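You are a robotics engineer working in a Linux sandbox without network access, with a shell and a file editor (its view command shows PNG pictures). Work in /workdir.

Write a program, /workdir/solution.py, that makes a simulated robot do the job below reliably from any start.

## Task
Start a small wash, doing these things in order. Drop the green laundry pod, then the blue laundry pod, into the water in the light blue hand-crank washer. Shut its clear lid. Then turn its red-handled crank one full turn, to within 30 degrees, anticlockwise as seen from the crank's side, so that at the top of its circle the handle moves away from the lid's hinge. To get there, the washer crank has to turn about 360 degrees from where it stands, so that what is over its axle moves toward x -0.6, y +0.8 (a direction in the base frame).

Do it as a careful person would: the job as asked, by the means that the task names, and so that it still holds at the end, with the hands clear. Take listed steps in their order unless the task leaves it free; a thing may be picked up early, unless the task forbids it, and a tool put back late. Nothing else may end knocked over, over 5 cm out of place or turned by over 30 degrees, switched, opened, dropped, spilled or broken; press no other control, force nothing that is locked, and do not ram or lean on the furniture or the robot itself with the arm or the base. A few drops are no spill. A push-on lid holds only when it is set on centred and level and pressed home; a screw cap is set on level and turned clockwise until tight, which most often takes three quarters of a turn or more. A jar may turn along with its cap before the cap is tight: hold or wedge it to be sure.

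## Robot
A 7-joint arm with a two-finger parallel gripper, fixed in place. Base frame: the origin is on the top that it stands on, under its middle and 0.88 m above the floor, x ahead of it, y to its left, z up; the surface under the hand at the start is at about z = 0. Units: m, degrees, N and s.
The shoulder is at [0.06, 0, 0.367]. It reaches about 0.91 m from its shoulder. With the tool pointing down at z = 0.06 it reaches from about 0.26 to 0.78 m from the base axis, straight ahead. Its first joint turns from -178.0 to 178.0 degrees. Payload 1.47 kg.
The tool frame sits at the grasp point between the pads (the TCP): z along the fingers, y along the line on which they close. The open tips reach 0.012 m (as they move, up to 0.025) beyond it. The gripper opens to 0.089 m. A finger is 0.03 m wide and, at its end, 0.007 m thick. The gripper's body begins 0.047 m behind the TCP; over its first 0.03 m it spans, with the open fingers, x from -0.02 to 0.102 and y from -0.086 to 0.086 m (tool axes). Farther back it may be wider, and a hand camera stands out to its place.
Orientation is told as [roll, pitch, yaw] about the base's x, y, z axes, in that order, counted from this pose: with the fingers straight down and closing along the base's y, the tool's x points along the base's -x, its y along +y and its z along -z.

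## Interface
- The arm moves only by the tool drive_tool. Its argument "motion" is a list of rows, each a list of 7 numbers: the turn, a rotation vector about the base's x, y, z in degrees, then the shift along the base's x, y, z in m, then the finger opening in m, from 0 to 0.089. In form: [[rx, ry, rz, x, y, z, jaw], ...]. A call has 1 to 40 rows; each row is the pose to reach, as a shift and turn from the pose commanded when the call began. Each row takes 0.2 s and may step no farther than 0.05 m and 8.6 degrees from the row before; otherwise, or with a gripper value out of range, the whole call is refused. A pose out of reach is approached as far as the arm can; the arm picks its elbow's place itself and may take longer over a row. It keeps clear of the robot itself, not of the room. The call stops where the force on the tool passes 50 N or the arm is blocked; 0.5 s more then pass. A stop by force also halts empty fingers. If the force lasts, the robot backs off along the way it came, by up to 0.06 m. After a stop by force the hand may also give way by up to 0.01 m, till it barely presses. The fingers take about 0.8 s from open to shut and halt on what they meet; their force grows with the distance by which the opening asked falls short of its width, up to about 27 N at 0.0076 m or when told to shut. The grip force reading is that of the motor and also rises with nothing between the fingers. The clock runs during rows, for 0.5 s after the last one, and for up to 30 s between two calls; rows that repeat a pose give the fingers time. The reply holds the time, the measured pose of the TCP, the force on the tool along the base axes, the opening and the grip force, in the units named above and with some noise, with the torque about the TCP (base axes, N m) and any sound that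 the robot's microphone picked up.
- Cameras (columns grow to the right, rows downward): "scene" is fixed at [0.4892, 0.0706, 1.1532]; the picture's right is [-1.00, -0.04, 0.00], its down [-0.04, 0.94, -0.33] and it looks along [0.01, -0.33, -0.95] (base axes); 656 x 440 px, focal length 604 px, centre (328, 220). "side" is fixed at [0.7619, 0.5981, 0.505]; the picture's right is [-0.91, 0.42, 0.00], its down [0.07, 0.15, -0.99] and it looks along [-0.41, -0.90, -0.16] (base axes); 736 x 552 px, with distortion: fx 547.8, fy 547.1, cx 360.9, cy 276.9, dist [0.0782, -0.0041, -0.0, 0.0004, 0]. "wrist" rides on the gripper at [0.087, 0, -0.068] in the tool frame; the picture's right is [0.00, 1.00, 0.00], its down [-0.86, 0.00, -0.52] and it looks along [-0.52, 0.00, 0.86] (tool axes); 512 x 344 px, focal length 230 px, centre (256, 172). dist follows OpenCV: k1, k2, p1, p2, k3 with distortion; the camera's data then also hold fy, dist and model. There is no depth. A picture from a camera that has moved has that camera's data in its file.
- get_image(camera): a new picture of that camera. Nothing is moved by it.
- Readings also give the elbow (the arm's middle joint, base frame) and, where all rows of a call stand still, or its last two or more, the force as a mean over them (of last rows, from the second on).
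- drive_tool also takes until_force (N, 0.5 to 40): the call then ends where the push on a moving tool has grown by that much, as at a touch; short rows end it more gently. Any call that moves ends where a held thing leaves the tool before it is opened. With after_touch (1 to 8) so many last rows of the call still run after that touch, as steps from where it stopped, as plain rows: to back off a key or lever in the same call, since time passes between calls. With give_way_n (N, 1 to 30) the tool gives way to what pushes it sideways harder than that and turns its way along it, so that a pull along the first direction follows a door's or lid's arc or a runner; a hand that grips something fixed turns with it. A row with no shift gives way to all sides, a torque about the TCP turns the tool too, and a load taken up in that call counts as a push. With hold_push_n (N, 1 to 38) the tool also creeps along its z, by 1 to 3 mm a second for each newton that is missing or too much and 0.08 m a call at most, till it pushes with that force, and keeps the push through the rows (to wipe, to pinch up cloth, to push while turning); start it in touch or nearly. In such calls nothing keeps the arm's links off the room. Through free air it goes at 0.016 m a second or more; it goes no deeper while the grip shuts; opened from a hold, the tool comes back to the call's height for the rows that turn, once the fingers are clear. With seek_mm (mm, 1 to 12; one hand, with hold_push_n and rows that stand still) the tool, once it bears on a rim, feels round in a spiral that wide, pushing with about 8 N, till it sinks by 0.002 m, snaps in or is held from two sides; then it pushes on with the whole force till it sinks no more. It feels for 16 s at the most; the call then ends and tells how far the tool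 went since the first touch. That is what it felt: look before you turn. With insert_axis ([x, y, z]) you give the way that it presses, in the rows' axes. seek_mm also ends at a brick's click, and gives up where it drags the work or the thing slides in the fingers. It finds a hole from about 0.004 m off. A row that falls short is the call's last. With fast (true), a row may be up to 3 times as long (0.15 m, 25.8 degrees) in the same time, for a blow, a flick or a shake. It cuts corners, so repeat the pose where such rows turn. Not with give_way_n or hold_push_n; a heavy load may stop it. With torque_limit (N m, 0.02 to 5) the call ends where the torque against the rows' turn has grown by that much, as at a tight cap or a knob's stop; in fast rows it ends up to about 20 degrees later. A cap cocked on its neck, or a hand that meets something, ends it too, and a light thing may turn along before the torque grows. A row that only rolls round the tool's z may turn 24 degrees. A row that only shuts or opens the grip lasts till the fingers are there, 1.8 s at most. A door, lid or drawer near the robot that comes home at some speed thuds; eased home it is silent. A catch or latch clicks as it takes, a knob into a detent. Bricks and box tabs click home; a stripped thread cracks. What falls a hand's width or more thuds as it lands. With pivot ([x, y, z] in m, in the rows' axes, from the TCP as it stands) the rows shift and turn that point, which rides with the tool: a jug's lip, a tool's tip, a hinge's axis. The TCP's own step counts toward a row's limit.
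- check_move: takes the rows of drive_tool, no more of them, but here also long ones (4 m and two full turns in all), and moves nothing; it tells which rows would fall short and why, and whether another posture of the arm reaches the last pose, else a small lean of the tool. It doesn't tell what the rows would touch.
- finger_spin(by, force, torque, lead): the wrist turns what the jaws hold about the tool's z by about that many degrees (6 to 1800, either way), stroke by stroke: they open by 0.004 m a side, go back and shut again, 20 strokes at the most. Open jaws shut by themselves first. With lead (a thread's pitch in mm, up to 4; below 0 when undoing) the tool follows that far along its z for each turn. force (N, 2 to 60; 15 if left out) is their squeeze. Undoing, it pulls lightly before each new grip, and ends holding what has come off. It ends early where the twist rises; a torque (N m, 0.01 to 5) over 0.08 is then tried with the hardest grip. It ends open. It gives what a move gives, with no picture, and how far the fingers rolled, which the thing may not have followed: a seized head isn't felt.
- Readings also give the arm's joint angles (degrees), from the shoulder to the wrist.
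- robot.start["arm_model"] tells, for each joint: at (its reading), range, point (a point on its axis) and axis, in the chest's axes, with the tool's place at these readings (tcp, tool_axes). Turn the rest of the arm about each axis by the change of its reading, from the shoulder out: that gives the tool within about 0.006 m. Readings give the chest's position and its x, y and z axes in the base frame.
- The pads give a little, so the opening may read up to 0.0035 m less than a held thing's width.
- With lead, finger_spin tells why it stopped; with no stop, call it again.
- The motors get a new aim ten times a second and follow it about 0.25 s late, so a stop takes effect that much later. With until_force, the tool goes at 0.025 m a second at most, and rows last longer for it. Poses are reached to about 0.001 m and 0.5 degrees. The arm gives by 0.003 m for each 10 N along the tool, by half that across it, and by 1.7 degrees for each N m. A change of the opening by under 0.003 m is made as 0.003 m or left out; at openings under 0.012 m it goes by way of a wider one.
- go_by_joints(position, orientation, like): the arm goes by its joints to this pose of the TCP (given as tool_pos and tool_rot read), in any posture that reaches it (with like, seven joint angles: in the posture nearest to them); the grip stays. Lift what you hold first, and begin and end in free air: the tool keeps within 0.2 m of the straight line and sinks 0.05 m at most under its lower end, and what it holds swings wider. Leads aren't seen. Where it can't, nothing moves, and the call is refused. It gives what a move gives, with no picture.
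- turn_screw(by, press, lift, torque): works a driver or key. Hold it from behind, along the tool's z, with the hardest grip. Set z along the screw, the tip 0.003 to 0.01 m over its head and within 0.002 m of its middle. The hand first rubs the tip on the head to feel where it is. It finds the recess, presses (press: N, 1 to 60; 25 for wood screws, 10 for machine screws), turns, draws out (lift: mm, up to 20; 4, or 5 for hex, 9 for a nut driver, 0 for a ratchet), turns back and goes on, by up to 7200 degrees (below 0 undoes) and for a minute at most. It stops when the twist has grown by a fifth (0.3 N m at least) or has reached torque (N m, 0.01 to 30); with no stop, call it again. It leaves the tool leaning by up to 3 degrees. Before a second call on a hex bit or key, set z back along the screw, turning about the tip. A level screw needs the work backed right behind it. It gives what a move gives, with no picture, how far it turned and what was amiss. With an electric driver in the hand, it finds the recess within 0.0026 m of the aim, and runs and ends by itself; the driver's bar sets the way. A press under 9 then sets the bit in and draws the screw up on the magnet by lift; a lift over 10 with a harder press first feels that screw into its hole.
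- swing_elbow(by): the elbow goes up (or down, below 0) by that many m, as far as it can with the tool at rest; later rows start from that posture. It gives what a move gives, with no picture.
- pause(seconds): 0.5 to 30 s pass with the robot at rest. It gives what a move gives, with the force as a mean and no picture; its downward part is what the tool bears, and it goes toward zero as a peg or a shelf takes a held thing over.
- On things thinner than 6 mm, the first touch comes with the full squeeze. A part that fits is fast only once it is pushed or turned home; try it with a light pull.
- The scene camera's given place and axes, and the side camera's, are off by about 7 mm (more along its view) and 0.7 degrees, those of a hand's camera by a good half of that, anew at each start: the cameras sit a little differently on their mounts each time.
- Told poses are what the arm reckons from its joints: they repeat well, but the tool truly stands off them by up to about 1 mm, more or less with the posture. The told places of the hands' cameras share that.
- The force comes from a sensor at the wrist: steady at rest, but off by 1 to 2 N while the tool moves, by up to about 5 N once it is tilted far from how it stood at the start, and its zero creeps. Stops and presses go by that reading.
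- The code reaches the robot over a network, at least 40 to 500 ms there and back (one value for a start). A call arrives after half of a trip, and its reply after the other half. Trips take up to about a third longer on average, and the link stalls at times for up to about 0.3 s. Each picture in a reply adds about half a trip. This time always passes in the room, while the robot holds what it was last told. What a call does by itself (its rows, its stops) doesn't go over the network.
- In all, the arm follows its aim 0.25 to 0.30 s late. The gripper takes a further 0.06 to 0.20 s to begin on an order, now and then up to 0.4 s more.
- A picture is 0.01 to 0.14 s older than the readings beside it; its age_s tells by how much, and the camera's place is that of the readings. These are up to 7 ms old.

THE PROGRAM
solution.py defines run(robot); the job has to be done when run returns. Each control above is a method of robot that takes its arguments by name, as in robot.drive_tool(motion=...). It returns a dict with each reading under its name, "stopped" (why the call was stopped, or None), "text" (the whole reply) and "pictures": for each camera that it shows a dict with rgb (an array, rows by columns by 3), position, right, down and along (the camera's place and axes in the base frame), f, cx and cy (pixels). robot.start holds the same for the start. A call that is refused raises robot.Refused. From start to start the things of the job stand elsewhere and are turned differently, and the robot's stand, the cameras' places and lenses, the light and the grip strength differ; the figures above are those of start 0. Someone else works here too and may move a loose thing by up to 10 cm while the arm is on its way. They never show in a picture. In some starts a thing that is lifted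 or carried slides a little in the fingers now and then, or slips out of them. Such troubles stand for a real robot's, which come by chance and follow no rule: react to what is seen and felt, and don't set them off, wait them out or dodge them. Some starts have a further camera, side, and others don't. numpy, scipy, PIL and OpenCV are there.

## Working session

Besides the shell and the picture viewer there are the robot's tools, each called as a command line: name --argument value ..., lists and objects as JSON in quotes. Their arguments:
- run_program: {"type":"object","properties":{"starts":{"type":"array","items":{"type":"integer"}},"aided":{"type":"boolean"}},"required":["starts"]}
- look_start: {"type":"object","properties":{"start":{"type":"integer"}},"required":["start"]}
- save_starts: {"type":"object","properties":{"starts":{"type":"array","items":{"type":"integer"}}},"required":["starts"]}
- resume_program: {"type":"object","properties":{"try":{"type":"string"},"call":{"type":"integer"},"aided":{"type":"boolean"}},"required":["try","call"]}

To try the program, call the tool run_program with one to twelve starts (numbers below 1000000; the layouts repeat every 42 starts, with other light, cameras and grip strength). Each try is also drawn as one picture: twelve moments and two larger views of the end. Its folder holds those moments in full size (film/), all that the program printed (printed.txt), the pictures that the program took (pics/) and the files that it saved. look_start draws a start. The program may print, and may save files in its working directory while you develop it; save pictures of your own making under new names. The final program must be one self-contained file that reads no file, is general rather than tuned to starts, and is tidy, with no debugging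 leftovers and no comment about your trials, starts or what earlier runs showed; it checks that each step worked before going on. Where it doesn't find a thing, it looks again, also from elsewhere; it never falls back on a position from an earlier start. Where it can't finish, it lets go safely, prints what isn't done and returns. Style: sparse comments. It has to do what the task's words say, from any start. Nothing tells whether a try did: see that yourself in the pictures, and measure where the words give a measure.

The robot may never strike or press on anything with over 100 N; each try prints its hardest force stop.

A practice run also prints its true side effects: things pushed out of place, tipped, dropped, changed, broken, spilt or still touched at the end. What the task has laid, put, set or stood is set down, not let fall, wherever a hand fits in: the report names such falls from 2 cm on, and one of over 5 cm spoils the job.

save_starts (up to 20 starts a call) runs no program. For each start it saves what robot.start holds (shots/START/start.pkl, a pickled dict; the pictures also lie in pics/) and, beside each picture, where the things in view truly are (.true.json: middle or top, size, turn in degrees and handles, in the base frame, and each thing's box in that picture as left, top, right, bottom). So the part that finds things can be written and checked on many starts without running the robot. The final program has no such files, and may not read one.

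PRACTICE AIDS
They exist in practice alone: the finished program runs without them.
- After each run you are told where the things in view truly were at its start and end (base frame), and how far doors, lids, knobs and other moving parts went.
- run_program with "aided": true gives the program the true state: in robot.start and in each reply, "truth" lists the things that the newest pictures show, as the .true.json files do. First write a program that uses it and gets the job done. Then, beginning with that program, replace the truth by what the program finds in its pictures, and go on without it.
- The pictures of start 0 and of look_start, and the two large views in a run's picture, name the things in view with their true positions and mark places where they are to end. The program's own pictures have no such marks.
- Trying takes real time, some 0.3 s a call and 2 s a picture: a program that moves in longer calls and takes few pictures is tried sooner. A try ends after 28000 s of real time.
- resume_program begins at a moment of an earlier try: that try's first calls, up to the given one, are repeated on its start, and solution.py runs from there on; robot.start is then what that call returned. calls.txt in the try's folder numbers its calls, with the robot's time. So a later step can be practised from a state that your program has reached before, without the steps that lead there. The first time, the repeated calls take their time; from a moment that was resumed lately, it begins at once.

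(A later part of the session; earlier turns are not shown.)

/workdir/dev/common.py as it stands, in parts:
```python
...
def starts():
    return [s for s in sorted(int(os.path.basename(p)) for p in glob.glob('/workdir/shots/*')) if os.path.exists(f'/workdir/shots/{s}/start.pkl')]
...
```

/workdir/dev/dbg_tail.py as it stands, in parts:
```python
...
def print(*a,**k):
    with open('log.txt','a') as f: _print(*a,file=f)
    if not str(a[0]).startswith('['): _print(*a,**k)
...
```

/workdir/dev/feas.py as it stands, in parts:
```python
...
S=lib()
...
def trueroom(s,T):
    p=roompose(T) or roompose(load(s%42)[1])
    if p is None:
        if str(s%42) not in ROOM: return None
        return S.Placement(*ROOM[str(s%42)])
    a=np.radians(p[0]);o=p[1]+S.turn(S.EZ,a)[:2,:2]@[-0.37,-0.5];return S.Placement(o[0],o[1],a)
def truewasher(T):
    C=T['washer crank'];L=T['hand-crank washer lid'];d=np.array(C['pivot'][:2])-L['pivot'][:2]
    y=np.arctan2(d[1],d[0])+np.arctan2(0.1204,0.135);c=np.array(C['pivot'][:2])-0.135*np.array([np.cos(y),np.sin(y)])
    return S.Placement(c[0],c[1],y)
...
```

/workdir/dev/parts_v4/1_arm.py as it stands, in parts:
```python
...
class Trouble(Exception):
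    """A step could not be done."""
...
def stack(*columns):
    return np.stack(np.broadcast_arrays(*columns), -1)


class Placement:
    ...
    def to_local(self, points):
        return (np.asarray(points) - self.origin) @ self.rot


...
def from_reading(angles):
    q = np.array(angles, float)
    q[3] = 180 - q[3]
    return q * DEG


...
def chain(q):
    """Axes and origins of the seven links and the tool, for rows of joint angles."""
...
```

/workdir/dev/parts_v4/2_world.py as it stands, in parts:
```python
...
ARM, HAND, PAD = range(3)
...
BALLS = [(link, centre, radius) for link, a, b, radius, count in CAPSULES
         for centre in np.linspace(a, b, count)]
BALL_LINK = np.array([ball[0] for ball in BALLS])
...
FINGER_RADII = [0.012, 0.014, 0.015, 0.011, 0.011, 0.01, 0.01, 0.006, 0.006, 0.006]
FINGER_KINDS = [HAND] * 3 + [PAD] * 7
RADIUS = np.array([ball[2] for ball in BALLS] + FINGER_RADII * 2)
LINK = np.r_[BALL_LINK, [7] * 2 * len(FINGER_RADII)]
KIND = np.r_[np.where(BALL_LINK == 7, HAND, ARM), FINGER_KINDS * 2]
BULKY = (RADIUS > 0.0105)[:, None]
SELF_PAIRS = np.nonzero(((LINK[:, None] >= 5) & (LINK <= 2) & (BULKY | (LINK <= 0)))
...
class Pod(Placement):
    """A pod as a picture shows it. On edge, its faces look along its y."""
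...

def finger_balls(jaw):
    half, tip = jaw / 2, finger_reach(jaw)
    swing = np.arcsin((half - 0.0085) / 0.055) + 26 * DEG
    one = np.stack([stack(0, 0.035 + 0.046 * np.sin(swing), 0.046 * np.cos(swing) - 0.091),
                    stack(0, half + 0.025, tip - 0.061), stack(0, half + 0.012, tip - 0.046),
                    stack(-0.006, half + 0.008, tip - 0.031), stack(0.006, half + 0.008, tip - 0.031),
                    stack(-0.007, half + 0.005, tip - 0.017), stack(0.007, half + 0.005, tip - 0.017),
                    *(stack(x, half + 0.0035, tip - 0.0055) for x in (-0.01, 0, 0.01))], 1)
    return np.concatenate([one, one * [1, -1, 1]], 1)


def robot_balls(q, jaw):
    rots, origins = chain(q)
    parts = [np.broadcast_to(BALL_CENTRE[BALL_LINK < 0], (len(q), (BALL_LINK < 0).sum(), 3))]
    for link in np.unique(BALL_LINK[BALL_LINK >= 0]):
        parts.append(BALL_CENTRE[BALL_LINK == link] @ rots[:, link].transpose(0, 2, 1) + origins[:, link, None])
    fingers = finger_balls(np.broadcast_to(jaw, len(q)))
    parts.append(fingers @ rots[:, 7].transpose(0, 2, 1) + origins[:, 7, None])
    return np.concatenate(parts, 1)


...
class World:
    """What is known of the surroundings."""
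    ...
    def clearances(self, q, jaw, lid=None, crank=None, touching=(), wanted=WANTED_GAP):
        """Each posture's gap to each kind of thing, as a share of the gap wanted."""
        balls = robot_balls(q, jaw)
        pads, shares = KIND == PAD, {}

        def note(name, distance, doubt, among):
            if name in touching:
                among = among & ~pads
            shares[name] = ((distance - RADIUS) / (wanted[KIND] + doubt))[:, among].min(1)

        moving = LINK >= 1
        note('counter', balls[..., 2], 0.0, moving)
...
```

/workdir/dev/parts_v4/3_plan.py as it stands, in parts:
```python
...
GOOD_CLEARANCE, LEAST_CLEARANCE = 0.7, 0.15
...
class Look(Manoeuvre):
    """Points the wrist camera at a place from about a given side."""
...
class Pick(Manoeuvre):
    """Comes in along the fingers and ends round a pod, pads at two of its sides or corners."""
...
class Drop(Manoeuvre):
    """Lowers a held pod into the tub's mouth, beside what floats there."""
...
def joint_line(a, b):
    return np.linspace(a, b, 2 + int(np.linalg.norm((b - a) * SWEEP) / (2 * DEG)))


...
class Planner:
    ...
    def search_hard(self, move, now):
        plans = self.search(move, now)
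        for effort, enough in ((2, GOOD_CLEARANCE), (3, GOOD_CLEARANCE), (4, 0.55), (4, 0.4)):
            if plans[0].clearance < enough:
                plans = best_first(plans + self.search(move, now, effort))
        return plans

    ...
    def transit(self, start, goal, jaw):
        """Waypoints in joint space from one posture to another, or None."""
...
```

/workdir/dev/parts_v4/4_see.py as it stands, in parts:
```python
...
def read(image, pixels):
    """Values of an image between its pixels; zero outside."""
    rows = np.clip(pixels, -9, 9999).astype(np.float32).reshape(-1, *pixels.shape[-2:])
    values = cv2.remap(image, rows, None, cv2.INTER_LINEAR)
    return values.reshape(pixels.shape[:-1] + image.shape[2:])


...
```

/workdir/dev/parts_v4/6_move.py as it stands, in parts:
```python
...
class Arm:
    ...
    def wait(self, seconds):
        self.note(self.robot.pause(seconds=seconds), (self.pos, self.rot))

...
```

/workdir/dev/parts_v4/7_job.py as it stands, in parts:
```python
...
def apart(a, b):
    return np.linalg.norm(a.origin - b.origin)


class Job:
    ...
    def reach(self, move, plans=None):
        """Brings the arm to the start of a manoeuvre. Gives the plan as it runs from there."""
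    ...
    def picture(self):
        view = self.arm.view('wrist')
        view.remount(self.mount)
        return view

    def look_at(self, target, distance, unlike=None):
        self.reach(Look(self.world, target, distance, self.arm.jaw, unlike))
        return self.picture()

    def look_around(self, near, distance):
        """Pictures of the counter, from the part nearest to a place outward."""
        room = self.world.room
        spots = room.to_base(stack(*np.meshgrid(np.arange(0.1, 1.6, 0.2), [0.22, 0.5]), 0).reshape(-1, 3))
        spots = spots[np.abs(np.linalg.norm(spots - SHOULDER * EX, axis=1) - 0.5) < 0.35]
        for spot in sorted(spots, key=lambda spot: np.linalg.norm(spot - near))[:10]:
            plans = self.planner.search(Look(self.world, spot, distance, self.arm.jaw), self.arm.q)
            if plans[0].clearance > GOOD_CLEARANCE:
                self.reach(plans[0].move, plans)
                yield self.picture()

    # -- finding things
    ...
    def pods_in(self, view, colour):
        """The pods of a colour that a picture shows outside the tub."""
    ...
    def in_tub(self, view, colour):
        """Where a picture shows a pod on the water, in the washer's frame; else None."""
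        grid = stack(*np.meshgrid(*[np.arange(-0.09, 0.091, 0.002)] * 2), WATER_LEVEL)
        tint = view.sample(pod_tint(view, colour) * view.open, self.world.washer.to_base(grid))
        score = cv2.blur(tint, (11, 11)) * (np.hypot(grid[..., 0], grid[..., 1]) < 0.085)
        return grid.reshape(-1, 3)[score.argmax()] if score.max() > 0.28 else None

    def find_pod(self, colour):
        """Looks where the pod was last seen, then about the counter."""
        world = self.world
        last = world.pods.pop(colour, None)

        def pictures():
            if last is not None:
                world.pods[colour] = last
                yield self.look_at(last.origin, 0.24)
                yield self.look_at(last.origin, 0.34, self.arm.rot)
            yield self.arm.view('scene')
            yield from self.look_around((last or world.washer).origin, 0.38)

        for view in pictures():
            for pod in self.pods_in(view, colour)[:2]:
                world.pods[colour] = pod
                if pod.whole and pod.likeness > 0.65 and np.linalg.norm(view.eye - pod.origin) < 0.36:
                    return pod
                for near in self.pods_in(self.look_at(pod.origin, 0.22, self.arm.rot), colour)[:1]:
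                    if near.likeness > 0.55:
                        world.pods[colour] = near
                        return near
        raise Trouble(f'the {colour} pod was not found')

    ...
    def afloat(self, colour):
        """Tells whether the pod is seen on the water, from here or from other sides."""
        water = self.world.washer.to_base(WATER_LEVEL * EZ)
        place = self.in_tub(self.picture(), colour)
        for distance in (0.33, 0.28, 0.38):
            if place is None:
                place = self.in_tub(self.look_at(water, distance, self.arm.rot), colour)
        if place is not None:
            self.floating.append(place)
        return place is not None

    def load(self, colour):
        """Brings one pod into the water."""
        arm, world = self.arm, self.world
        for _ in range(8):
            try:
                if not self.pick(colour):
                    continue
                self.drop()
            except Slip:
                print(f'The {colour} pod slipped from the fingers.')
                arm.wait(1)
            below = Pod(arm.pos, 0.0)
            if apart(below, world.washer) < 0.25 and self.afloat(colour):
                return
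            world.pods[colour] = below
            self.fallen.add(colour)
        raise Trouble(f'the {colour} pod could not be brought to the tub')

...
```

View /tmp/a.png

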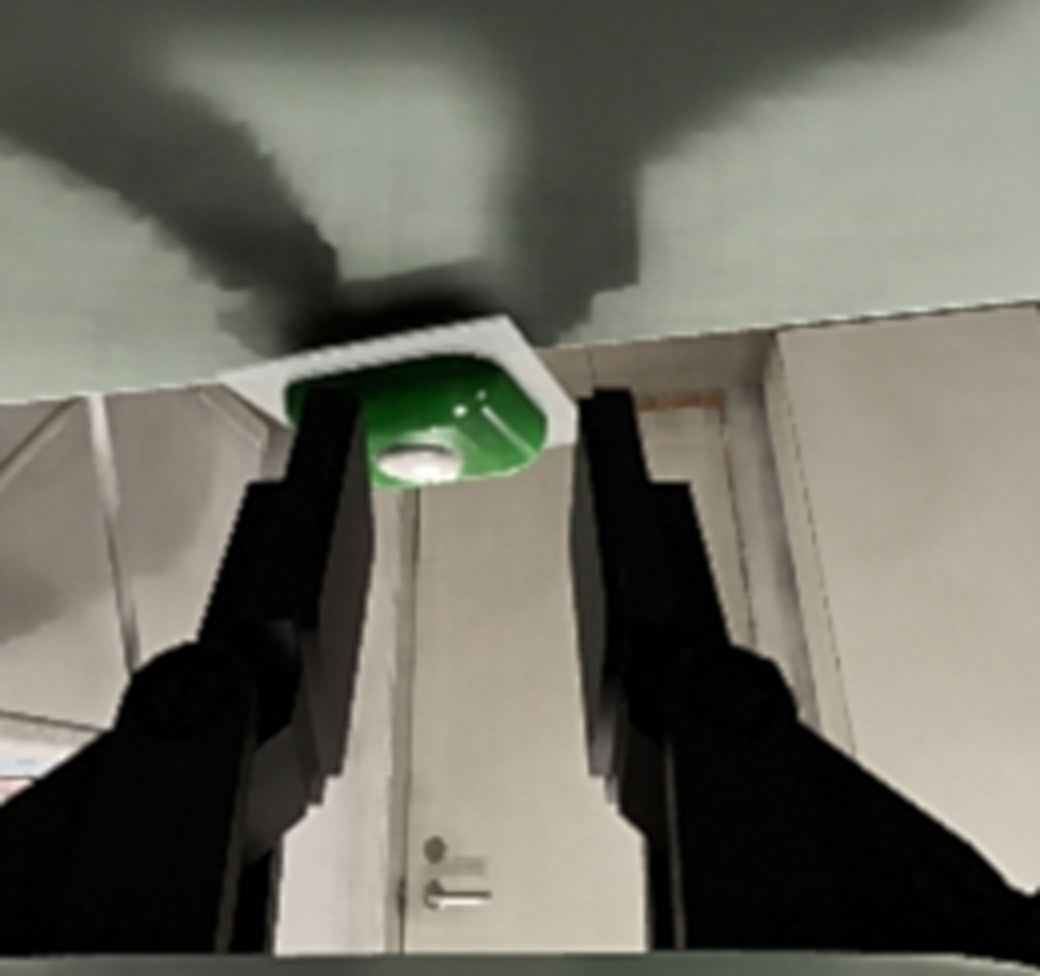

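```bash
cd /workdir/dev; cp -r parts parts_v5_before; python - <<'E'
import re
p='parts/2_world.py'; s=open(p).read()
s=s.replace("""RADIUS = np.array([ball[2] for ball in BALLS] + FINGER_RADII * 2)
LINK = np.r_[BALL_LINK, [7] * 2 * len(FINGER_RADII)]
KIND = np.r_[np.where(BALL_LINK == 7, HAND, ARM), FINGER_KINDS * 2]
""","""LOAD_RADIUS = 0.03
RADIUS = np.array([ball[2] for ball in BALLS] + FINGER_RADII * 2 + [LOAD_RADIUS])
LINK = np.r_[BALL_LINK, [7] * (2 * len(FINGER_RADII) + 1)]
KIND = np.r_[np.where(BALL_LINK == 7, HAND, ARM), FINGER_KINDS * 2, PAD]
""")
s=s.replace('''def finger_balls(jaw):
    half''','''def finger_balls(jaw, carrying):
    """Both fingers, then the held pod, whose sphere rests in the palm while nothing is held."""
    half''')
s=s.replace("""    return np.concatenate([one, one * [1, -1, 1]], 1)


def robot_balls(q, jaw):""","""    load = stack(0, 0, np.where(carrying, tip - 0.004, -0.125))
    return np.concatenate([one, one * [1, -1, 1], load[:, None]], 1)


def robot_balls(q, jaw, carrying=False):""")
s=s.replace("fingers = finger_balls(np.broadcast_to(jaw, len(q)))","fingers = finger_balls(np.broadcast_to(jaw, len(q)), carrying)")
s=s.replace("balls = robot_balls(q, jaw)\n        pads","balls = robot_balls(q, jaw, self.carrying)\n        pads")
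open(p,'w').write(s)

p='parts/7_job.py'; s=open(p).read()
s=s.replace('''    def look_at(self, target, distance, unlike=None):
        self.reach(Look(self.world, target, distance, self.arm.jaw, unlike))
        return self.picture()
''','''    def look_at(self, target, distances, unlike=None):
        """Pictures of a place from one side after another, as far as the arm can get there."""
        for distance in distances:
            try:
                self.reach(Look(self.world, target, distance, self.arm.jaw, unlike))
            except Trouble:
                continue
            unlike = self.arm.rot
            yield self.picture()
''')
s=s.replace('''            if plans[0].clearance > GOOD_CLEARANCE:
                self.reach(plans[0].move, plans)
                yield self.picture()
''','''            if plans[0].clearance > GOOD_CLEARANCE:
                yield from self.look_at(spot, [distance])
''')
s=s.replace('''                yield self.look_at(last.origin, 0.24)
                yield self.look_at(last.origin, 0.34, self.arm.rot)
''','''                yield from self.look_at(last.origin, [0.24, 0.34])
''')
s=s.replace('''                for near in self.pods_in(self.look_at(pod.origin, 0.22, self.arm.rot), colour)[:1]:
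                    if near.likeness > 0.55:
                        world.pods[colour] = near
                        return near
''','''                for close_up in self.look_at(pod.origin, [0.22], self.arm.rot):
                    for near in self.pods_in(close_up, colour)[:1]:
                        if near.likeness > 0.55:
                            world.pods[colour] = near
                            return near
''')
s=s.replace('''        place = self.in_tub(self.picture(), colour)
        for distance in (0.33, 0.28, 0.38):
            if place is None:
                place = self.in_tub(self.look_at(water, distance, self.arm.rot), colour)
        if place is not None:
            self.floating.append(place)
        return place is not None
''','''        for view in itertools.chain([self.picture()], self.look_at(water, [0.33, 0.28, 0.38], self.arm.rot)):
            if (place := self.in_tub(view, colour)) is not None:
                self.floating.append(place)
                return True
        return False
''')
s=s.replace('''                print(f'The {colour} pod slipped from the fingers.')
                arm.wait(1)
            below = Pod(arm.pos, 0.0)
            if apart(below, world.washer) < 0.25 and self.afloat(colour):
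                return
            world.pods[colour] = below
            self.fallen.add(colour)
''','''                print(f'The {colour} pod slipped from the fingers.')
                arm.wait(1)
                self.clear_of_fallen(colour)
            if apart(world.pods.setdefault(colour, Pod(arm.pos, 0.0)), world.washer) < 0.25 and self.afloat(colour):
                del world.pods[colour]
                return
            self.fallen.add(colour)
''')
open(p,'w').write(s)
E
head -30 parts/1_arm.py; cat dbg_tail.py; cat build.sh; grep -n "look_at\|robot_balls\|finger_balls" parts/*.py *.py | grep -v "^final\|^parts_v" | head -40
```

```text
"""Start a small wash: green pod, blue pod, shut the lid, one turn of the crank."""
import cv2
import numpy as np
from scipy.optimize import least_squares
from scipy.spatial.transform import Rotation

DEG = np.pi / 180
EX, EY, EZ = np.eye(3)
TOOL_DOWN = np.diag([-1.0, 1.0, -1.0])


class Trouble(Exception):
    """A step could not be done."""


def turn(axis, angle):
    angle = np.asarray(angle, float)
    flat = Rotation.from_rotvec(angle.reshape(-1, 1) * axis).as_matrix()
    return flat.reshape(angle.shape + (3, 3))


def lean(x, y):
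    return Rotation.from_rotvec(np.stack([x, y, 0 * x], -1).reshape(-1, 3)).as_matrix().reshape(x.shape + (3, 3))


def apply(rot, vec):
    return (rot @ np.asarray(vec)[..., None])[..., 0]


def unit(vec):


import time as _time, functools as _ft
_T0=_time.process_time();_ROBOT=[None]
def _log(*a): print('[%4.0f %3.0f]'%(_ROBOT[0].reply.get('t',0) if _ROBOT[0] else 0,_time.process_time()-_T0),*a,flush=True)
def _wrap(cls,name,after):
    f=getattr(cls,name)
    def g(self,*a,**k):
        r=f(self,*a,**k);after(self,r,*a,**k);return r
    setattr(cls,name,g)
def _P(p): return None if p is None else '(%.4f %.4f %.1f)'%(*p.origin[:2],p.yaw/DEG)
def _Q(q): return str(np.round(to_reading(q)).astype(int).tolist()).replace(' ','')
_wrap(Arm,'__init__',lambda s,r,*a:_ROBOT.__setitem__(0,s))
def _note(s,r,reply,aim=None):
    s.reply=reply
    heard=[l for l in reply['text'].split('\n') if 'heard' in l]
    if r or heard: _log('   !',r,heard,'F',reply['wrist_force'],'pos',reply['tool_pos'])
_wrap(Arm,'note',_note)
_STD=('t:','tool_pos','tool_rot','wrist_force','ft_torque','opening','grip_force','joint angles','elbow:','chest ','stops so far','stopped','heard','mean force','joints allow')
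def _odd(s,r,reply,aim=None):
    for l in reply['text'].split('\n'):
        if l.strip() and not l.startswith(_STD) and l not in _SEEN:
            _SEEN.add(l);_log('   ODD',l[:150],reply['joint angles'])
_SEEN=set()
_wrap(Arm,'note',_odd)
def _bj(s,r,goal,like):
    dev=np.abs(s.q-goal).max()/DEG;cl=s.world.clearances(s.q[None],s.jaw);k=min(cl,key=lambda n:cl[n][0])
    if r or dev>6 or cl[k][0]<.5: _log('   go',r,_Q(goal),'dev %.0f'%dev,k,'%.2f'%cl[k][0])
_wrap(Arm,'by_joints',_bj)
_wrap(Arm,'travel',lambda s,r,g: r and _log('  travel',r))
_wrap(Arm,'grip',lambda s,r,j: (0.01<j<0.029 or .039<j<.04) and _log('  grip',s.opening,s.reply['grip_force'],'F',s.reply['wrist_force'],'crank %.0f'%(s.world.crank/DEG)))
_wrap(Job,'reach',lambda s,p,m,plans=None:_log('reach',type(m).__name__,'%.2f'%p.clearance,_Q(s.arm.q),'%.0f-%.0f'%(m.start/DEG,m.end/DEG) if hasattr(m,'start') else ''))
_wrap(WasherFit,'__init__',lambda s,r,v,*a:_log('  fit',len(v),_P(s.washer),'c %.1f'%(s.crank/DEG),s.matched.astype(int),s.share.round(2),s.sound,(s.mount/[1e-3,1e-3,1e-3,DEG,DEG,DEG]).round(1) if len(v)>1 else ''))
_wrap(Job,'pods_in',lambda s,r,v,c:_log('  pods',c,[(_P(p),round(float(p.likeness),2),bool(p.whole),'E'*p.on_edge) for p in r]))
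_wrap(Job,'in_tub',lambda s,r,v,c:_log('  tub',c,r if r is None else r.round(3)))
_fr=fit_room
def fit_room(v):
    r=_fr(v);_log('room',len(v),'%.2f'%r[0],_P(r[1]));return r
_print=print
def print(*a,**k):
    with open('log.txt','a') as f: _print(*a,file=f)
    if not str(a[0]).startswith('['): _print(*a,**k)
import json as _json
_JOB=[None]
_wrap(Job,'__init__',lambda s,r,*a:_JOB.__setitem__(0,s))
def _view(s,r,cam):
    w=s.world;f=lambda p:p and [*map(float,p.origin[:2]),float(p.yaw)]
    with open('views.txt','a') as o: o.write(_json.dumps(dict(cam=cam,q=s.q.tolist(),jaw=s.opening,mount=_JOB[0].mount.tolist(),washer=f(w.washer),room=f(w.room),crank=float(w.crank),eye=r.eye.tolist()))+'\n')
_wrap(Arm,'view',_view)
_wrap(Arm,'by_tool',lambda s,r,g:_log('   tool',r,_Q(g),'dev %.0f'%(np.abs(s.q-g).max()/DEG)))
#!/bin/sh
cat /workdir/dev/parts/[0-9]*.py > /workdir/solution.py
for f in "$@"; do cat $f >> /workdir/solution.py; done
parts/2_world.py:105:def finger_balls(jaw, carrying):
parts/2_world.py:118:def robot_balls(q, jaw, carrying=False):
parts/2_world.py:123:    fingers = finger_balls(np.broadcast_to(jaw, len(q)), carrying)
parts/2_world.py:197:        balls = robot_balls(q, jaw, self.carrying)
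parts/4_see.py:40:        balls = robot_balls(q[None], jaw)[0]
parts/6_move.py:111:                off = np.linalg.norm(np.diff(robot_balls(np.array([self.q, stage]), self.jaw), axis=0), axis=2).max()
parts/7_job.py:54:    def look_at(self, target, distances, unlike=None):
parts/7_job.py:72:                yield from self.look_at(spot, [distance])
parts/7_job.py:175:                yield from self.look_at(last.origin, [0.24, 0.34])
parts/7_job.py:184:                for close_up in self.look_at(pod.origin, [0.22], self.arm.rot):
parts/7_job.py:278:        for view in itertools.chain([self.picture()], self.look_at(water, [0.33, 0.28, 0.38], self.arm.rot)):
e2.py:10:            a.gain_room();job.look_at(w.washer.origin,.4);continue
e4.py:4:    job.look_at(np.array([.3,0,0]),.33)
f6.py:5:    b=S.robot_balls(q[None],.062)[0];t=S.LINK==7;o=[]
f7.py:9:    b=S.robot_balls(q[None],r['jaw'])[0];t=np.nonzero(S.LINK>=4)[0];o={}
sol.py:235:def finger_balls(jaw):
sol.py:246:def robot_balls(q, jaw):
sol.py:251:    fingers = finger_balls(np.broadcast_to(jaw, len(q)))
sol.py:325:        balls = robot_balls(q, jaw)
sol.py:892:        balls = robot_balls(q[None], jaw)[0]
sol.py:1372:                off = np.linalg.norm(np.diff(robot_balls(np.array([self.q, stage]), self.jaw), axis=0), axis=2).max()
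sol.py:1433:    def look_at(self, target, distance, unlike=None):
sol.py:1549:                yield self.look_at(last.origin, 0.24)
sol.py:1550:                yield self.look_at(last.origin, 0.34, self.arm.rot)
sol.py:1559:                for near in self.pods_in(self.look_at(pod.origin, 0.22, self.arm.rot), colour)[:1]:
sol.py:1643:                place = self.in_tub(self.look_at(water, distance, self.arm.rot), colour)
t_blk.py:6:    b=S.robot_balls(S.from_reading(Q)[None],.062)[0];L=room.to_local(b);out=[]
t_link.py:3:    d,T=load(s);q=S.from_reading(d['joint angles']);b=S.robot_balls(q[None],.089)[0];v=views(d,(cam,))[0];R,O=S.chain(q[None])
t_pk2.py:4:    b=S.robot_balls(p.postures,m.jaw);L=w.room.to_local(b);out=[]
t_start.py:6:        b=w.room.to_local(S.robot_balls(q[None],.089)[0]);g=S.distance_to_solids(b,S.ROOM_BOXES,S.ROOM_POSTS)-S.RADIUS;i=g.argmin()
```

```bash
cd /workdir/dev; python - <<'E'
p='parts/7_job.py'; s=open(p).read()
old=s[s.index("                self.clear_of_fallen(colour)"):s.index("        raise Trouble(f'the {colour} pod could not be brought")]
s=s.replace(old,'''                self.mark_fallen(colour)
            below = Pod(arm.pos, 0.0)
            if apart(below, world.washer) < 0.25 and self.afloat(colour):
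                world.pods.pop(colour, None)
                return
            world.pods.setdefault(colour, below)
            self.fallen.add(colour)
''')
s=s.replace('''    def load(self, colour):
''','''    def mark_fallen(self, colour):
        """Notes where a pod that has slipped may lie, so that the arm keeps off it."""
        below = Pod(self.arm.pos, 0.0)
        seen = [pod for pod in self.pods_in(self.picture(), colour) if apart(pod, below) < 0.3]
        self.world.pods[colour] = seen[0] if seen else below

    def load(self, colour):
''')
open(p,'w').write(s)
p='parts/1_arm.py'; s=open(p).read()
s=s.replace('import cv2\n','import itertools\n\nimport cv2\n',1)
open(p,'w').write(s)
E
./build.sh; grep -n "chain" ../solution.py | head; cat t_all.py; cat common.py
```

```text
84:def chain(q):
102:    rots, origins = chain(np.atleast_2d(q))
109:        rots, origins = chain(q)
252:    rots, origins = chain(q)
1673:        for view in itertools.chain([self.picture()], self.look_at(water, [0.33, 0.28, 0.38], self.arm.rot)):
from feas import *
np.set_printoptions(precision=0,suppress=True)
L=[k for k in starts() if k<42][int(sys.argv[1])::2]
for s in L:
    d,T=load(s);w=S.World();w.room=trueroom(s,T);w.washer=truewasher(T);w.washer_doubt=0.002
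    w.pods={str(i):S.Pod(p['centre'],np.radians(p['yaw'])) for i,p in enumerate(T['pods'])}
    P=S.Planner(w);q=S.from_reading(d['joint angles']);out=[]
    def go(n,m):
        p=P.search_hard(m,q)[0]
        if p.clearance<.7: out.append(f'{n} {p.clearance:.2f} {why(w,m,p)} {np.array(S.to_reading(p.postures[m.key]))}')
    for k,pod in w.pods.items(): go('pick',S.Pick(k,pod,False))
    w.pods={};w.carrying=True;go('drop',S.Drop(w.washer,[]));w.carrying=False
    go('tip',S.TipLid(w.washer,S.LID_OPEN,55*S.DEG));w.lid=(0,0);go('press',S.PushLid(w.washer,6*S.DEG,0))
    if out: print(s,out,flush=True)
import pickle,json,glob,os,numpy as np,cv2
def starts():
    return [s for s in sorted(int(os.path.basename(p)) for p in glob.glob('/workdir/shots/*')) if os.path.exists(f'/workdir/shots/{s}/start.pkl')]
def load(s):
    d=pickle.load(open(f'/workdir/shots/{s}/start.pkl','rb'))
    T={}
    pods=[]
    others=[]
    for f in glob.glob(f'/workdir/shots/{s}/pics/*.true.json'):
        for t in json.load(open(f))['things']:
            if t['name']=='laundry pod':
                if t['centre'] not in [p['centre'] for p in pods]: pods.append(t)
            elif t['name'] in('hand-crank washer','hand-crank washer lid','washer crank'): T[t['name']]=t
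            elif t['centre'] not in [p['centre'] for p in others]: others.append(t)
    T['pods']=pods;T['others']=others
    return d,T
def montage(ims,cols,scale=1.0,labels=None):
    ims=[cv2.resize(i,None,fx=scale,fy=scale,interpolation=cv2.INTER_AREA if scale<1 else cv2.INTER_CUBIC) for i in ims]
    h=max(i.shape[0] for i in ims);w=max(i.shape[1] for i in ims)
    rows=(len(ims)+cols-1)//cols
    M=np.zeros((rows*h,cols*w,3),np.uint8)
    for k,i in enumerate(ims):
        r,c=divmod(k,cols);M[r*h:r*h+i.shape[0],c*w:c*w+i.shape[1]]=i
        if labels: cv2.putText(M,str(labels[k]),(c*w+4,r*h+18),cv2.FONT_HERSHEY_SIMPLEX,0.6,(255,0,0),2)
    return M
def save(p,rgb): cv2.imwrite(p,rgb[...,::-1])
def roompose(T):
    "room frame = base frame of start 0; returns (angle, offset) with base = R(angle) room + offset"
    ref={'dryer sheet box':([0.722,-0.305],-179),'floor cleaner bottle':([0.09,-0.309],172),'salt block':([0.864,-0.313],-177)}
    for o in T['others']:
        if o['name'] in ref:
            p,y=ref[o['name']];d=(o['yaw']-y+180)%360-180;a=round(d/45)*45
            if abs(d-a)>1.5: continue
            c,s=np.cos(np.radians(a)),np.sin(np.radians(a))
            return a,np.array(o['centre'][:2])-np.array([[c,-s],[s,c]])@p
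```

```bash
cd /workdir/dev; cat feas.py | head -30; cat > t_carry.py <<'E'
from feas import *
import time
L=[k for k in starts() if k<42][int(sys.argv[1])::2]
for s in L:
    d,T=load(s);w=S.World();w.room=trueroom(s,T);w.washer=truewasher(T);w.washer_doubt=0.002
    pods={str(i):S.Pod(p['centre'],np.radians(p['yaw'])) for i,p in enumerate(T['pods'])}
    P=S.Planner(w);q=S.from_reading(d['joint angles']);out=[]
    for k,pod in pods.items():
        w.pods=dict(pods);w.carrying=False
        p=P.search_hard(S.Pick(k,pod,False),q)[0]
        del w.pods[k];w.carrying=True
        q0=p.postures[0]
        dr=P.search_hard(S.Drop(w.washer,[]),q0)[0]
        t=time.process_time();way=P.transit(q0,dr.postures[0],0.0275);t=time.process_time()-t
        if way is None: out.append('NO WAY');continue
        line=np.concatenate([S.joint_line(a,b) for a,b in zip(way,way[1:])])
        ld=S.robot_balls(line,0.0275,True)[:,-1];y=w.room.to_local(ld)[:,1]-S.COUNTER_DEPTH
        out.append('drop %.2f z %.3f..%.2f edge %+.3f (ends %+.3f %+.3f) len %.2f t %.0f'%(dr.clearance,ld[:,2].min(),ld[:,2].max(),y.max(),y[0],y[-1],np.linalg.norm(np.diff(ld,axis=0),axis=1).sum(),t))
    print(s,' | '.join(out),flush=True)
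E
(OMP_NUM_THREADS=1 python t_carry.py 0 > /tmp/c0.txt 2>&1 &) ; OMP_NUM_THREADS=1 timeout 560 python t_carry.py 1 > /tmp/c1.txt 2>&1; sleep 5; cat /tmp/c0.txt /tmp/c1.txt | sort -n
```

```text
import sys,time;sys.path.insert(0,'/workdir')
from common import *
import importlib.util
def lib():
    src=''.join(open(f).read() for f in sorted(glob.glob('/workdir/dev/parts/[0-9]*.py')))
    open('/workdir/dev/sol.py','w').write(src);import sol;return sol
S=lib()
ROOM=json.load(open('/workdir/dev/rooms.json')) if os.path.exists('/workdir/dev/rooms.json') else {}
def trueroom(s,T):
    p=roompose(T) or roompose(load(s%42)[1])
    if p is None:
        if str(s%42) not in ROOM: return None
        return S.Placement(*ROOM[str(s%42)])
    a=np.radians(p[0]);o=p[1]+S.turn(S.EZ,a)[:2,:2]@[-0.37,-0.5];return S.Placement(o[0],o[1],a)
def truewasher(T):
    C=T['washer crank'];L=T['hand-crank washer lid'];d=np.array(C['pivot'][:2])-L['pivot'][:2]
    y=np.arctan2(d[1],d[0])+np.arctan2(0.1204,0.135);c=np.array(C['pivot'][:2])-0.135*np.array([np.cos(y),np.sin(y)])
    return S.Placement(c[0],c[1],y)
def views(d,cams=('scene','wrist')): return [S.View(d['pictures'][c],c=='wrist',S.from_reading(d['joint angles']),d['opening']) for c in cams]
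def why(w,m,p):
    k=len(p.postures);st=m.state()
    if 'lid' in st: st['lid']=[np.broadcast_to(a,k)[:,None] for a in st['lid']]
    if 'crank' in st: st['crank']=st['crank'][:,None]
    c=w.clearances(p.postures,np.broadcast_to(m.jaw,k),touching=m.touching,**st)
    return {n:round(float(v.min()),2) for n,v in c.items() if v.min()<1}
if __name__=='__main__':
    for s in ([int(a) for a in sys.argv[1:]] or starts()):
        d,T=load(s);w=S.World();w.room=trueroom(s,T) or S.Placement(-.37,-.5,0);w.washer=truewasher(T);w.washer_doubt=0.002
        if s in (17,27,33) and trueroom(s,T) is None: continue
        w.pods={str(i):S.Pod(p['centre'],np.radians(p['yaw'])) for i,p in enumerate(T['pods'])}
0 drop 1.32 z 0.093..0.28 edge -0.056 (ends -0.261 -0.263) len 0.56 t 0 | drop 1.32 z 0.079..0.40 edge -0.076 (ends -0.304 -0.249) len 0.85 t 0
1 drop 1.30 z 0.089..0.59 edge -0.100 (ends -0.163 -0.100) len 1.04 t 0 | drop 1.29 z 0.093..0.60 edge -0.113 (ends -0.268 -0.114) len 1.05 t 1
2 drop 1.36 z 0.093..0.51 edge -0.131 (ends -0.247 -0.174) len 0.80 t 0 | drop 1.31 z 0.090..0.66 edge -0.085 (ends -0.264 -0.179) len 1.18 t 0
3 drop 1.36 z 0.091..0.31 edge -0.064 (ends -0.065 -0.304) len 0.53 t 0 | drop 1.35 z 0.090..0.35 edge -0.042 (ends -0.199 -0.309) len 0.71 t 0
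4 drop 1.34 z 0.093..0.48 edge -0.078 (ends -0.298 -0.165) len 0.82 t 1 | drop 1.30 z 0.093..0.32 edge -0.073 (ends -0.126 -0.171) len 0.55 t 0
5 drop 1.45 z 0.089..0.46 edge -0.048 (ends -0.059 -0.104) len 0.75 t 0 | drop 1.37 z 0.093..0.33 edge -0.099 (ends -0.334 -0.099) len 0.60 t 0
7 drop 1.26 z 0.091..0.57 edge -0.048 (ends -0.258 -0.207) len 1.12 t 1 | drop 1.03 z 0.093..0.42 edge -0.042 (ends -0.048 -0.197) len 0.69 t 1
9 drop 1.33 z 0.078..0.29 edge -0.071 (ends -0.287 -0.261) len 0.68 t 0 | drop 1.39 z 0.092..0.33 edge -0.030 (ends -0.030 -0.260) len 0.49 t 0
10 drop 1.38 z 0.093..0.39 edge -0.096 (ends -0.180 -0.096) len 0.57 t 0 | drop 1.30 z 0.091..0.32 edge -0.086 (ends -0.209 -0.086) len 0.52 t 0
11 drop 1.48 z 0.092..0.30 edge -0.014 (ends -0.025 -0.134) len 0.40 t 1 | drop 1.35 z 0.093..0.56 edge -0.125 (ends -0.322 -0.129) len 0.98 t 1
12 drop 0.90 z 0.089..0.29 edge -0.125 (ends -0.125 -0.340) len 0.55 t 1 | drop 0.83 z 0.093..0.30 edge -0.208 (ends -0.208 -0.352) len 0.56 t 0
13 drop 1.37 z 0.093..0.28 edge -0.126 (ends -0.126 -0.206) len 0.64 t 0 | drop 1.30 z 0.093..0.32 edge -0.036 (ends -0.036 -0.217) len 0.55 t 0
14 drop 1.54 z 0.093..0.32 edge -0.076 (ends -0.130 -0.192) len 0.45 t 0 | drop 1.35 z 0.092..0.28 edge -0.174 (ends -0.204 -0.185) len 0.38 t 0
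15 drop 1.30 z 0.092..0.29 edge -0.130 (ends -0.130 -0.282) len 0.46 t 0 | drop 1.43 z 0.093..0.29 edge -0.112 (ends -0.112 -0.302) len 0.39 t 0
16 drop 0.80 z 0.093..0.29 edge -0.042 (ends -0.042 -0.263) len 0.59 t 1 | drop 0.96 z 0.090..0.39 edge -0.112 (ends -0.112 -0.291) len 0.72 t 0
17 drop 1.32 z 0.092..0.48 edge -0.060 (ends -0.092 -0.210) len 0.81 t 0 | drop 1.41 z 0.093..0.49 edge -0.089 (ends -0.277 -0.223) len 1.07 t 1
18 drop 0.66 z 0.091..0.29 edge -0.050 (ends -0.067 -0.335) len 0.80 t 2 | drop 0.69 z 0.093..0.29 edge -0.190 (ends -0.190 -0.337) len 0.60 t 1
19 drop 1.31 z 0.085..0.54 edge -0.055 (ends -0.088 -0.203) len 0.91 t 0 | drop 1.32 z 0.095..0.57 edge -0.137 (ends -0.292 -0.208) len 1.16 t 1
20 drop 1.42 z 0.069..0.34 edge -0.041 (ends -0.119 -0.192) len 0.68 t 0 | drop 1.32 z 0.092..0.34 edge -0.048 (ends -0.304 -0.196) len 0.92 t 0
21 drop 1.31 z 0.088..0.29 edge -0.111 (ends -0.113 -0.283) len 1.02 t 2 | drop 1.30 z 0.087..0.32 edge -0.105 (ends -0.339 -0.292) len 0.98 t 4
22 drop 1.35 z 0.092..0.46 edge -0.031 (ends -0.072 -0.139) len 0.70 t 0 | drop 1.34 z 0.093..0.54 edge -0.053 (ends -0.140 -0.153) len 0.92 t 0
23 drop 0.71 z 0.091..0.70 edge -0.145 (ends -0.145 -0.195) len 1.23 t 0 | drop 0.74 z 0.092..0.77 edge -0.065 (ends -0.075 -0.192) len 1.21 t 0
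24 drop 1.33 z 0.089..0.51 edge -0.138 (ends -0.312 -0.138) len 0.91 t 0 | drop 1.32 z 0.093..0.54 edge -0.104 (ends -0.154 -0.120) len 0.89 t 1
25 drop 1.32 z 0.093..0.29 edge -0.099 (ends -0.248 -0.295) len 0.51 t 0 | drop 1.45 z 0.093..0.34 edge -0.276 (ends -0.284 -0.276) len 0.47 t 0
26 drop 1.30 z 0.092..0.35 edge -0.110 (ends -0.159 -0.295) len 0.61 t 0 | drop 1.39 z 0.093..0.31 edge -0.128 (ends -0.211 -0.307) len 0.49 t 0
27 drop 1.41 z 0.094..0.52 edge -0.050 (ends -0.055 -0.113) len 0.92 t 1 | drop 1.44 z 0.061..0.37 edge -0.036 (ends -0.258 -0.122) len 0.74 t 3
29 drop 1.30 z 0.093..0.32 edge -0.026 (ends -0.026 -0.122) len 0.48 t 0 | drop 1.59 z 0.092..0.34 edge -0.026 (ends -0.026 -0.126) len 0.43 t 0
30 drop 1.30 z 0.092..0.28 edge -0.057 (ends -0.243 -0.290) len 0.71 t 0 | drop 1.30 z 0.093..0.29 edge -0.125 (ends -0.190 -0.277) len 0.69 t 0
31 drop 1.31 z 0.093..0.60 edge -0.138 (ends -0.274 -0.178) len 1.08 t 1 | drop 1.30 z 0.092..0.47 edge -0.174 (ends -0.227 -0.177) len 0.79 t 0
32 drop 1.30 z 0.093..0.61 edge -0.147 (ends -0.229 -0.176) len 1.12 t 0 | drop 1.27 z 0.092..0.73 edge -0.030 (ends -0.127 -0.182) len 1.28 t 0
33 drop 1.43 z 0.075..0.29 edge -0.065 (ends -0.278 -0.284) len 0.86 t 1 | drop 1.31 z 0.079..0.32 edge -0.042 (ends -0.308 -0.288) len 0.83 t 0
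34 drop 1.51 z 0.092..0.29 edge -0.045 (ends -0.045 -0.210) len 0.42 t 0 | drop 1.34 z 0.089..0.28 edge -0.142 (ends -0.253 -0.212) len 0.45 t 0
35 drop 1.32 z 0.093..0.31 edge -0.205 (ends -0.284 -0.205) len 0.44 t 0 | drop 1.29 z 0.089..0.31 edge -0.199 (ends -0.316 -0.199) len 0.49 t 0
36 drop 1.42 z 0.095..0.29 edge -0.162 (ends -0.282 -0.162) len 0.72 t 1 | drop 1.32 z 0.093..0.29 edge -0.141 (ends -0.211 -0.191) len 0.50 t 0
37 drop 1.38 z 0.092..0.30 edge -0.071 (ends -0.299 -0.071) len 1.30 t 1 | drop 1.34 z 0.087..0.37 edge -0.098 (ends -0.107 -0.100) len 0.55 t 0
38 drop 1.32 z 0.093..0.30 edge -0.037 (ends -0.037 -0.221) len 0.50 t 0 | drop 1.33 z 0.093..0.29 edge -0.096 (ends -0.155 -0.201) len 0.41 t 0
39 drop 1.21 z 0.093..0.34 edge -0.064 (ends -0.076 -0.280) len 0.70 t 0 | drop 1.34 z 0.093..0.35 edge -0.073 (ends -0.309 -0.266) len 0.78 t 0
40 drop 1.34 z 0.091..0.34 edge -0.099 (ends -0.180 -0.206) len 0.50 t 0 | drop 1.30 z 0.075..0.36 edge -0.041 (ends -0.329 -0.182) len 0.85 t 1
```

```bash
cd /workdir/dev; ./build.sh dbg_tail.py; python -c "
import ast;ast.parse(open('/workdir/solution.py').read())"; python -m pyflakes ../solution.py 2>/dev/null | head
```

```text
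(no output)
```

run_program --starts '[1086,1045,1128,1018]'

```text
start 1086: the program ran to its end; ended at 605 s after 264 calls; force stops 0; side effects: none; picture: runs/064_start1086/film.png
truly, at the start (base frame, m): laundry pod middle [-0.025, -0.145, 0.009], turned 20.0 degrees; hand-crank washer middle [0.557, -0.051, 0.109], turned -94.0 degrees; laundry pod middle [0.266, -0.096, 0.009], turned -167.0 degrees; hand-crank washer lid middle [0.638, -0.054, 0.333], turned to 74.7 degrees (shut 0.0, open 100.0); washer crank middle [0.538, -0.211, 0.201], turned to -0.0 degrees (shut 0.0, open 360.0); floor cleaner bottle middle [0.09, -0.309, 0.709], turned 172.0 degrees
truly, at the end (base frame, m): laundry pod middle [0.613, -0.022, 0.102], turned -111.0 degrees; hand-crank washer middle [0.557, -0.051, 0.109], turned -94.0 degrees; laundry pod middle [0.526, -0.048, 0.103], turned 136.0 degrees; hand-crank washer lid middle [0.547, -0.048, 0.218], turned to -0.0 degrees (shut 0.0, open 100.0); washer crank middle [0.539, -0.211, 0.201], turned to 358.1 degrees (shut 0.0, open 360.0); dryer sheet box middle [0.722, -0.305, 0.635], turned -179.0 degrees; colour sheet box middle [0.722, -0.37, 0.635], turned -178.0 degrees; salt block middle [0.864, -0.313, 0.62], turned -177.0 degrees
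truly, parts that move: hand-crank washer lid turns from 0 (shut) to 100 (open) degrees: 74.7 at the start, -0 to 74.7 on the way, -0 at the end; washer crank turns from 0 (shut) to 360 (open) degrees: -0 at the start, -0 to 358.1 on the way, 358.1 at the end; detergent dispenser pump slides from 0 (shut) to 14 (open) mm: -0 at the start, -0 to -0 on the way, -0 at the end; top centre laundry drawer slides from 0 (shut) to 420 (open) mm: 0 at the start, 0 to 0 on the way, 0 at the end; spin dryer lid turns from 0 (shut) to 100 (open) degrees: -0 at the start, -0 to -0 on the way, -0 at the end; spin dryer power switch turns from 0 (shut) to 12 (open) degrees: -0 at the start, -0 to -0 on the way, -0 at the end; spin dryer drum turns from 0 (shut) to 360 (open) degrees: -0 at the start, -0 to -0 on the way, -0 at the end
The green pod slipped from the fingers.
Done: drop in the green pod
Done: drop in the blue pod
Done: shut the lid
Done: turn the crank

start 1045: the program ran to its end; ended at 279 s after 94 calls; force stops 0; side effects: none; picture: runs/064_start1045/film.png
truly, at the start (base frame, m): laundry pod middle [0.039, -0.154, 0.009], turned 176.0 degrees; hand-crank washer middle [0.663, 0.007, 0.109], turned -157.0 degrees; laundry pod middle [0.22, -0.002, 0.009], turned 24.0 degrees; hand-crank washer lid middle [0.698, -0.065, 0.333], turned to 74.7 degrees (shut 0.0, open 100.0); washer crank middle [0.512, -0.047, 0.201], turned to -0.0 degrees (shut 0.0, open 360.0); dryer sheet box middle [0.672, -0.305, 0.635], turned -179.0 degrees; colour sheet box middle [0.672, -0.37, 0.635], turned -178.0 degrees; floor cleaner bottle middle [0.04, -0.309, 0.709], turned 172.0 degrees; floor cleaner bottle middle [0.041, -0.382, 0.709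], turned 175.0 degrees; bulb box middle [0.381, -0.32, 0.995], turned -173.0 degrees; colour sheet box middle [0.672, -0.436, 0.635], turned 178.0 degrees; bulb box middle [0.467, -0.321, 0.995], turned -171.0 degrees
truly, at the end (base frame, m): laundry pod middle [-0.037, -0.213, 0.009], turned -175.0 degrees; hand-crank washer middle [0.663, 0.007, 0.109], turned -157.0 degrees; laundry pod middle [0.22, -0.002, 0.009], turned 24.0 degrees; hand-crank washer lid middle [0.698, -0.065, 0.333], turned to 74.7 degrees (shut 0.0, open 100.0); washer crank middle [0.512, -0.047, 0.201], turned to -0.0 degrees (shut 0.0, open 360.0); laundry jug middle [-0.063, -0.302, 0.073], turned 21.0 degrees; detergent dispenser pump middle [0.16, -0.342, 0.22], slid to -0.0 (shut 0.0, open 0.014); detergent dispenser middle [0.16, -0.359, 0.097], turned -180.0 degrees; delicates wash bottle cap middle [-0.26, -0.399, 0.212], turned 180.0 degrees; delicates wash bottle middle [-0.26, -0.399, 0.109], turned 180.0 degrees; right laundry drawer middle [-0.094, -0.106, -0.15], slid to 0.0 (shut 0.0, open 0.42); scouring sponge middle [-0.25, 0.0, 0.014]
truly, parts that move: hand-crank washer lid turns from 0 (shut) to 100 (open) degrees: 74.7 at the start, 74.7 to 74.7 on the way, 74.7 at the end; washer crank turns from 0 (shut) to 360 (open) degrees: -0 at the start, -0 to -0 on the way, -0 at the end; detergent dispenser pump slides from 0 (shut) to 14 (open) mm: -0 at the start, -0 to -0 on the way, -0 at the end; top centre laundry drawer slides from 0 (shut) to 420 (open) mm: 0 at the start, 0 to 0 on the way, 0 at the end; right laundry drawer slides from 0 (shut) to 420 (open) mm: 0 at the start, 0 to 0 on the way, 0 at the end
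The green pod slipped from the fingers.
Stopped: no safe way was found for the arm. Not done: drop in the green pod, drop in the blue pod, shut the lid, turn the crank

start 1128: the program ran to its end; ended at 517 s after 244 calls; force stops 0; side effects: none; picture: runs/064_start1128/film.png
truly, at the start (base frame, m): hand-crank washer middle [0.557, -0.051, 0.109], turned -94.0 degrees; laundry pod middle [0.266, -0.096, 0.009], turned -167.0 degrees; hand-crank washer lid middle [0.638, -0.054, 0.333], turned to 74.7 degrees (shut 0.0, open 100.0); washer crank middle [0.538, -0.211, 0.201], turned to -0.0 degrees (shut 0.0, open 360.0); floor cleaner bottle middle [0.09, -0.309, 0.709], turned 172.0 degrees; floor cleaner bottle middle [0.091, -0.382, 0.709], turned 175.0 degrees; drain cleaner bottle middle [-0.004, -0.309, 0.699], turned 179.0 degrees; drain cleaner bottle middle [-0.004, -0.38, 0.699], turned -178.0 degrees; toilet cleaner bottle middle [-0.096, -0.312, 0.692], turned 171.0 degrees; toilet cleaner bottle middle [-0.092, -0.375, 0.692], turned -180.0 degrees; bulb box middle [0.431, -0.32, 0.995], turned -173.0 degrees; washing powder box middle [0.054, -0.328, 1.055], turned -178.0 degrees; bulb box middle [0.517, -0.321, 0.995], turned -171.0 degrees
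truly, at the end (base frame, m): laundry pod middle [0.591, -0.037, 0.102], turned 160.0 degrees; hand-crank washer middle [0.557, -0.051, 0.109], turned -94.0 degrees; laundry pod middle [0.539, -0.052, 0.103], turned -61.0 degrees; hand-crank washer lid middle [0.547, -0.048, 0.218], turned to -0.0 degrees (shut 0.0, open 100.0); washer crank middle [0.541, -0.211, 0.201], turned to 356.2 degrees (shut 0.0, open 360.0); dryer sheet box middle [0.722, -0.305, 0.635], turned -179.0 degrees; colour sheet box middle [0.722, -0.37, 0.635], turned -178.0 degrees
truly, parts that move: hand-crank washer lid turns from 0 (shut) to 100 (open) degrees: 74.7 at the start, -0 to 74.7 on the way, -0 at the end; washer crank turns from 0 (shut) to 360 (open) degrees: -0 at the start, -0 to 356.2 on the way, 356.2 at the end; detergent dispenser pump slides from 0 (shut) to 14 (open) mm: -0 at the start, -0 to -0 on the way, -0 at the end; spin dryer power switch turns from 0 (shut) to 12 (open) degrees: -0 at the start, -0 to -0 on the way, -0 at the end; spin dryer lid turns from 0 (shut) to 100 (open) degrees: -0 at the start, -0 to -0 on the way, -0 at the end; spin dryer drum turns from 0 (shut) to 360 (open) degrees: -0 at the start, -0 to -0 on the way, -0 at the end
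Done: drop in the green pod
Done: drop in the blue pod
Done: shut the lid
Done: turn the crank

start 1018: the program ran to its end; ended at 388 s after 176 calls; force stops 1, the hardest at 50 N; side effects: crank washer was pushed out of place; something was spilt; picture: runs/064_start1018/film.png
truly, at the start (base frame, m): laundry pod middle [0.362, -0.062, 0.009], turned 49.0 degrees; hand-crank washer middle [0.647, 0.014, 0.109], turned -94.0 degrees; laundry pod middle [0.239, -0.071, 0.009], turned -40.0 degrees; hand-crank washer lid middle [0.728, 0.011, 0.333], turned to 74.7 degrees (shut 0.0, open 100.0); washer crank middle [0.627, -0.146, 0.201], turned to -0.0 degrees (shut 0.0, open 360.0)
truly, at the end (base frame, m): laundry pod middle [0.407, 0.07, 0.102], turned -38.0 degrees; hand-crank washer middle [0.48, 0.03, 0.109], turned -64.0 degrees; laundry pod middle [0.525, -0.015, 0.103], turned 12.0 degrees; hand-crank washer lid middle [0.469, 0.027, 0.218], turned to -0.0 degrees (shut 0.0, open 100.0); washer crank middle [0.544, -0.118, 0.201], turned to 357.2 degrees (shut 0.0, open 360.0); detergent dispenser pump middle [0.21, -0.342, 0.22], slid to -0.0 (shut 0.0, open 0.014)
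truly, parts that move: hand-crank washer lid turns from 0 (shut) to 100 (open) degrees: 74.7 at the start, -0 to 74.7 on the way, -0 at the end; washer crank turns from 0 (shut) to 360 (open) degrees: -0 at the start, -0 to 357.2 on the way, 357.2 at the end; detergent dispenser pump slides from 0 (shut) to 14 (open) mm: -0 at the start, -0 to -0 on the way, -0 at the end; top centre laundry drawer slides from 0 (shut) to 420 (open) mm: 0 at the start, 0 to 0 on the way, 0 at the end; middle centre laundry drawer slides from 0 (shut) to 420 (open) mm: 0 at the start, 0 to 0 on the way, 0 at the end; spin dryer power switch turns from 0 (shut) to 12 (open) degrees: -0 at the start, -0 to -0 on the way, -0 at the end; spin dryer lid turns from 0 (shut) to 100 (open) degrees: -0 at the start, -0 to -0 on the way, -0 at the end; spin dryer drum turns from 0 (shut) to 360 (open) degrees: -0 at the start, -0 to -0 on the way, -0 at the end
Done: drop in the green pod
Done: drop in the blue pod
Done: shut the lid
Done: turn the crank
```

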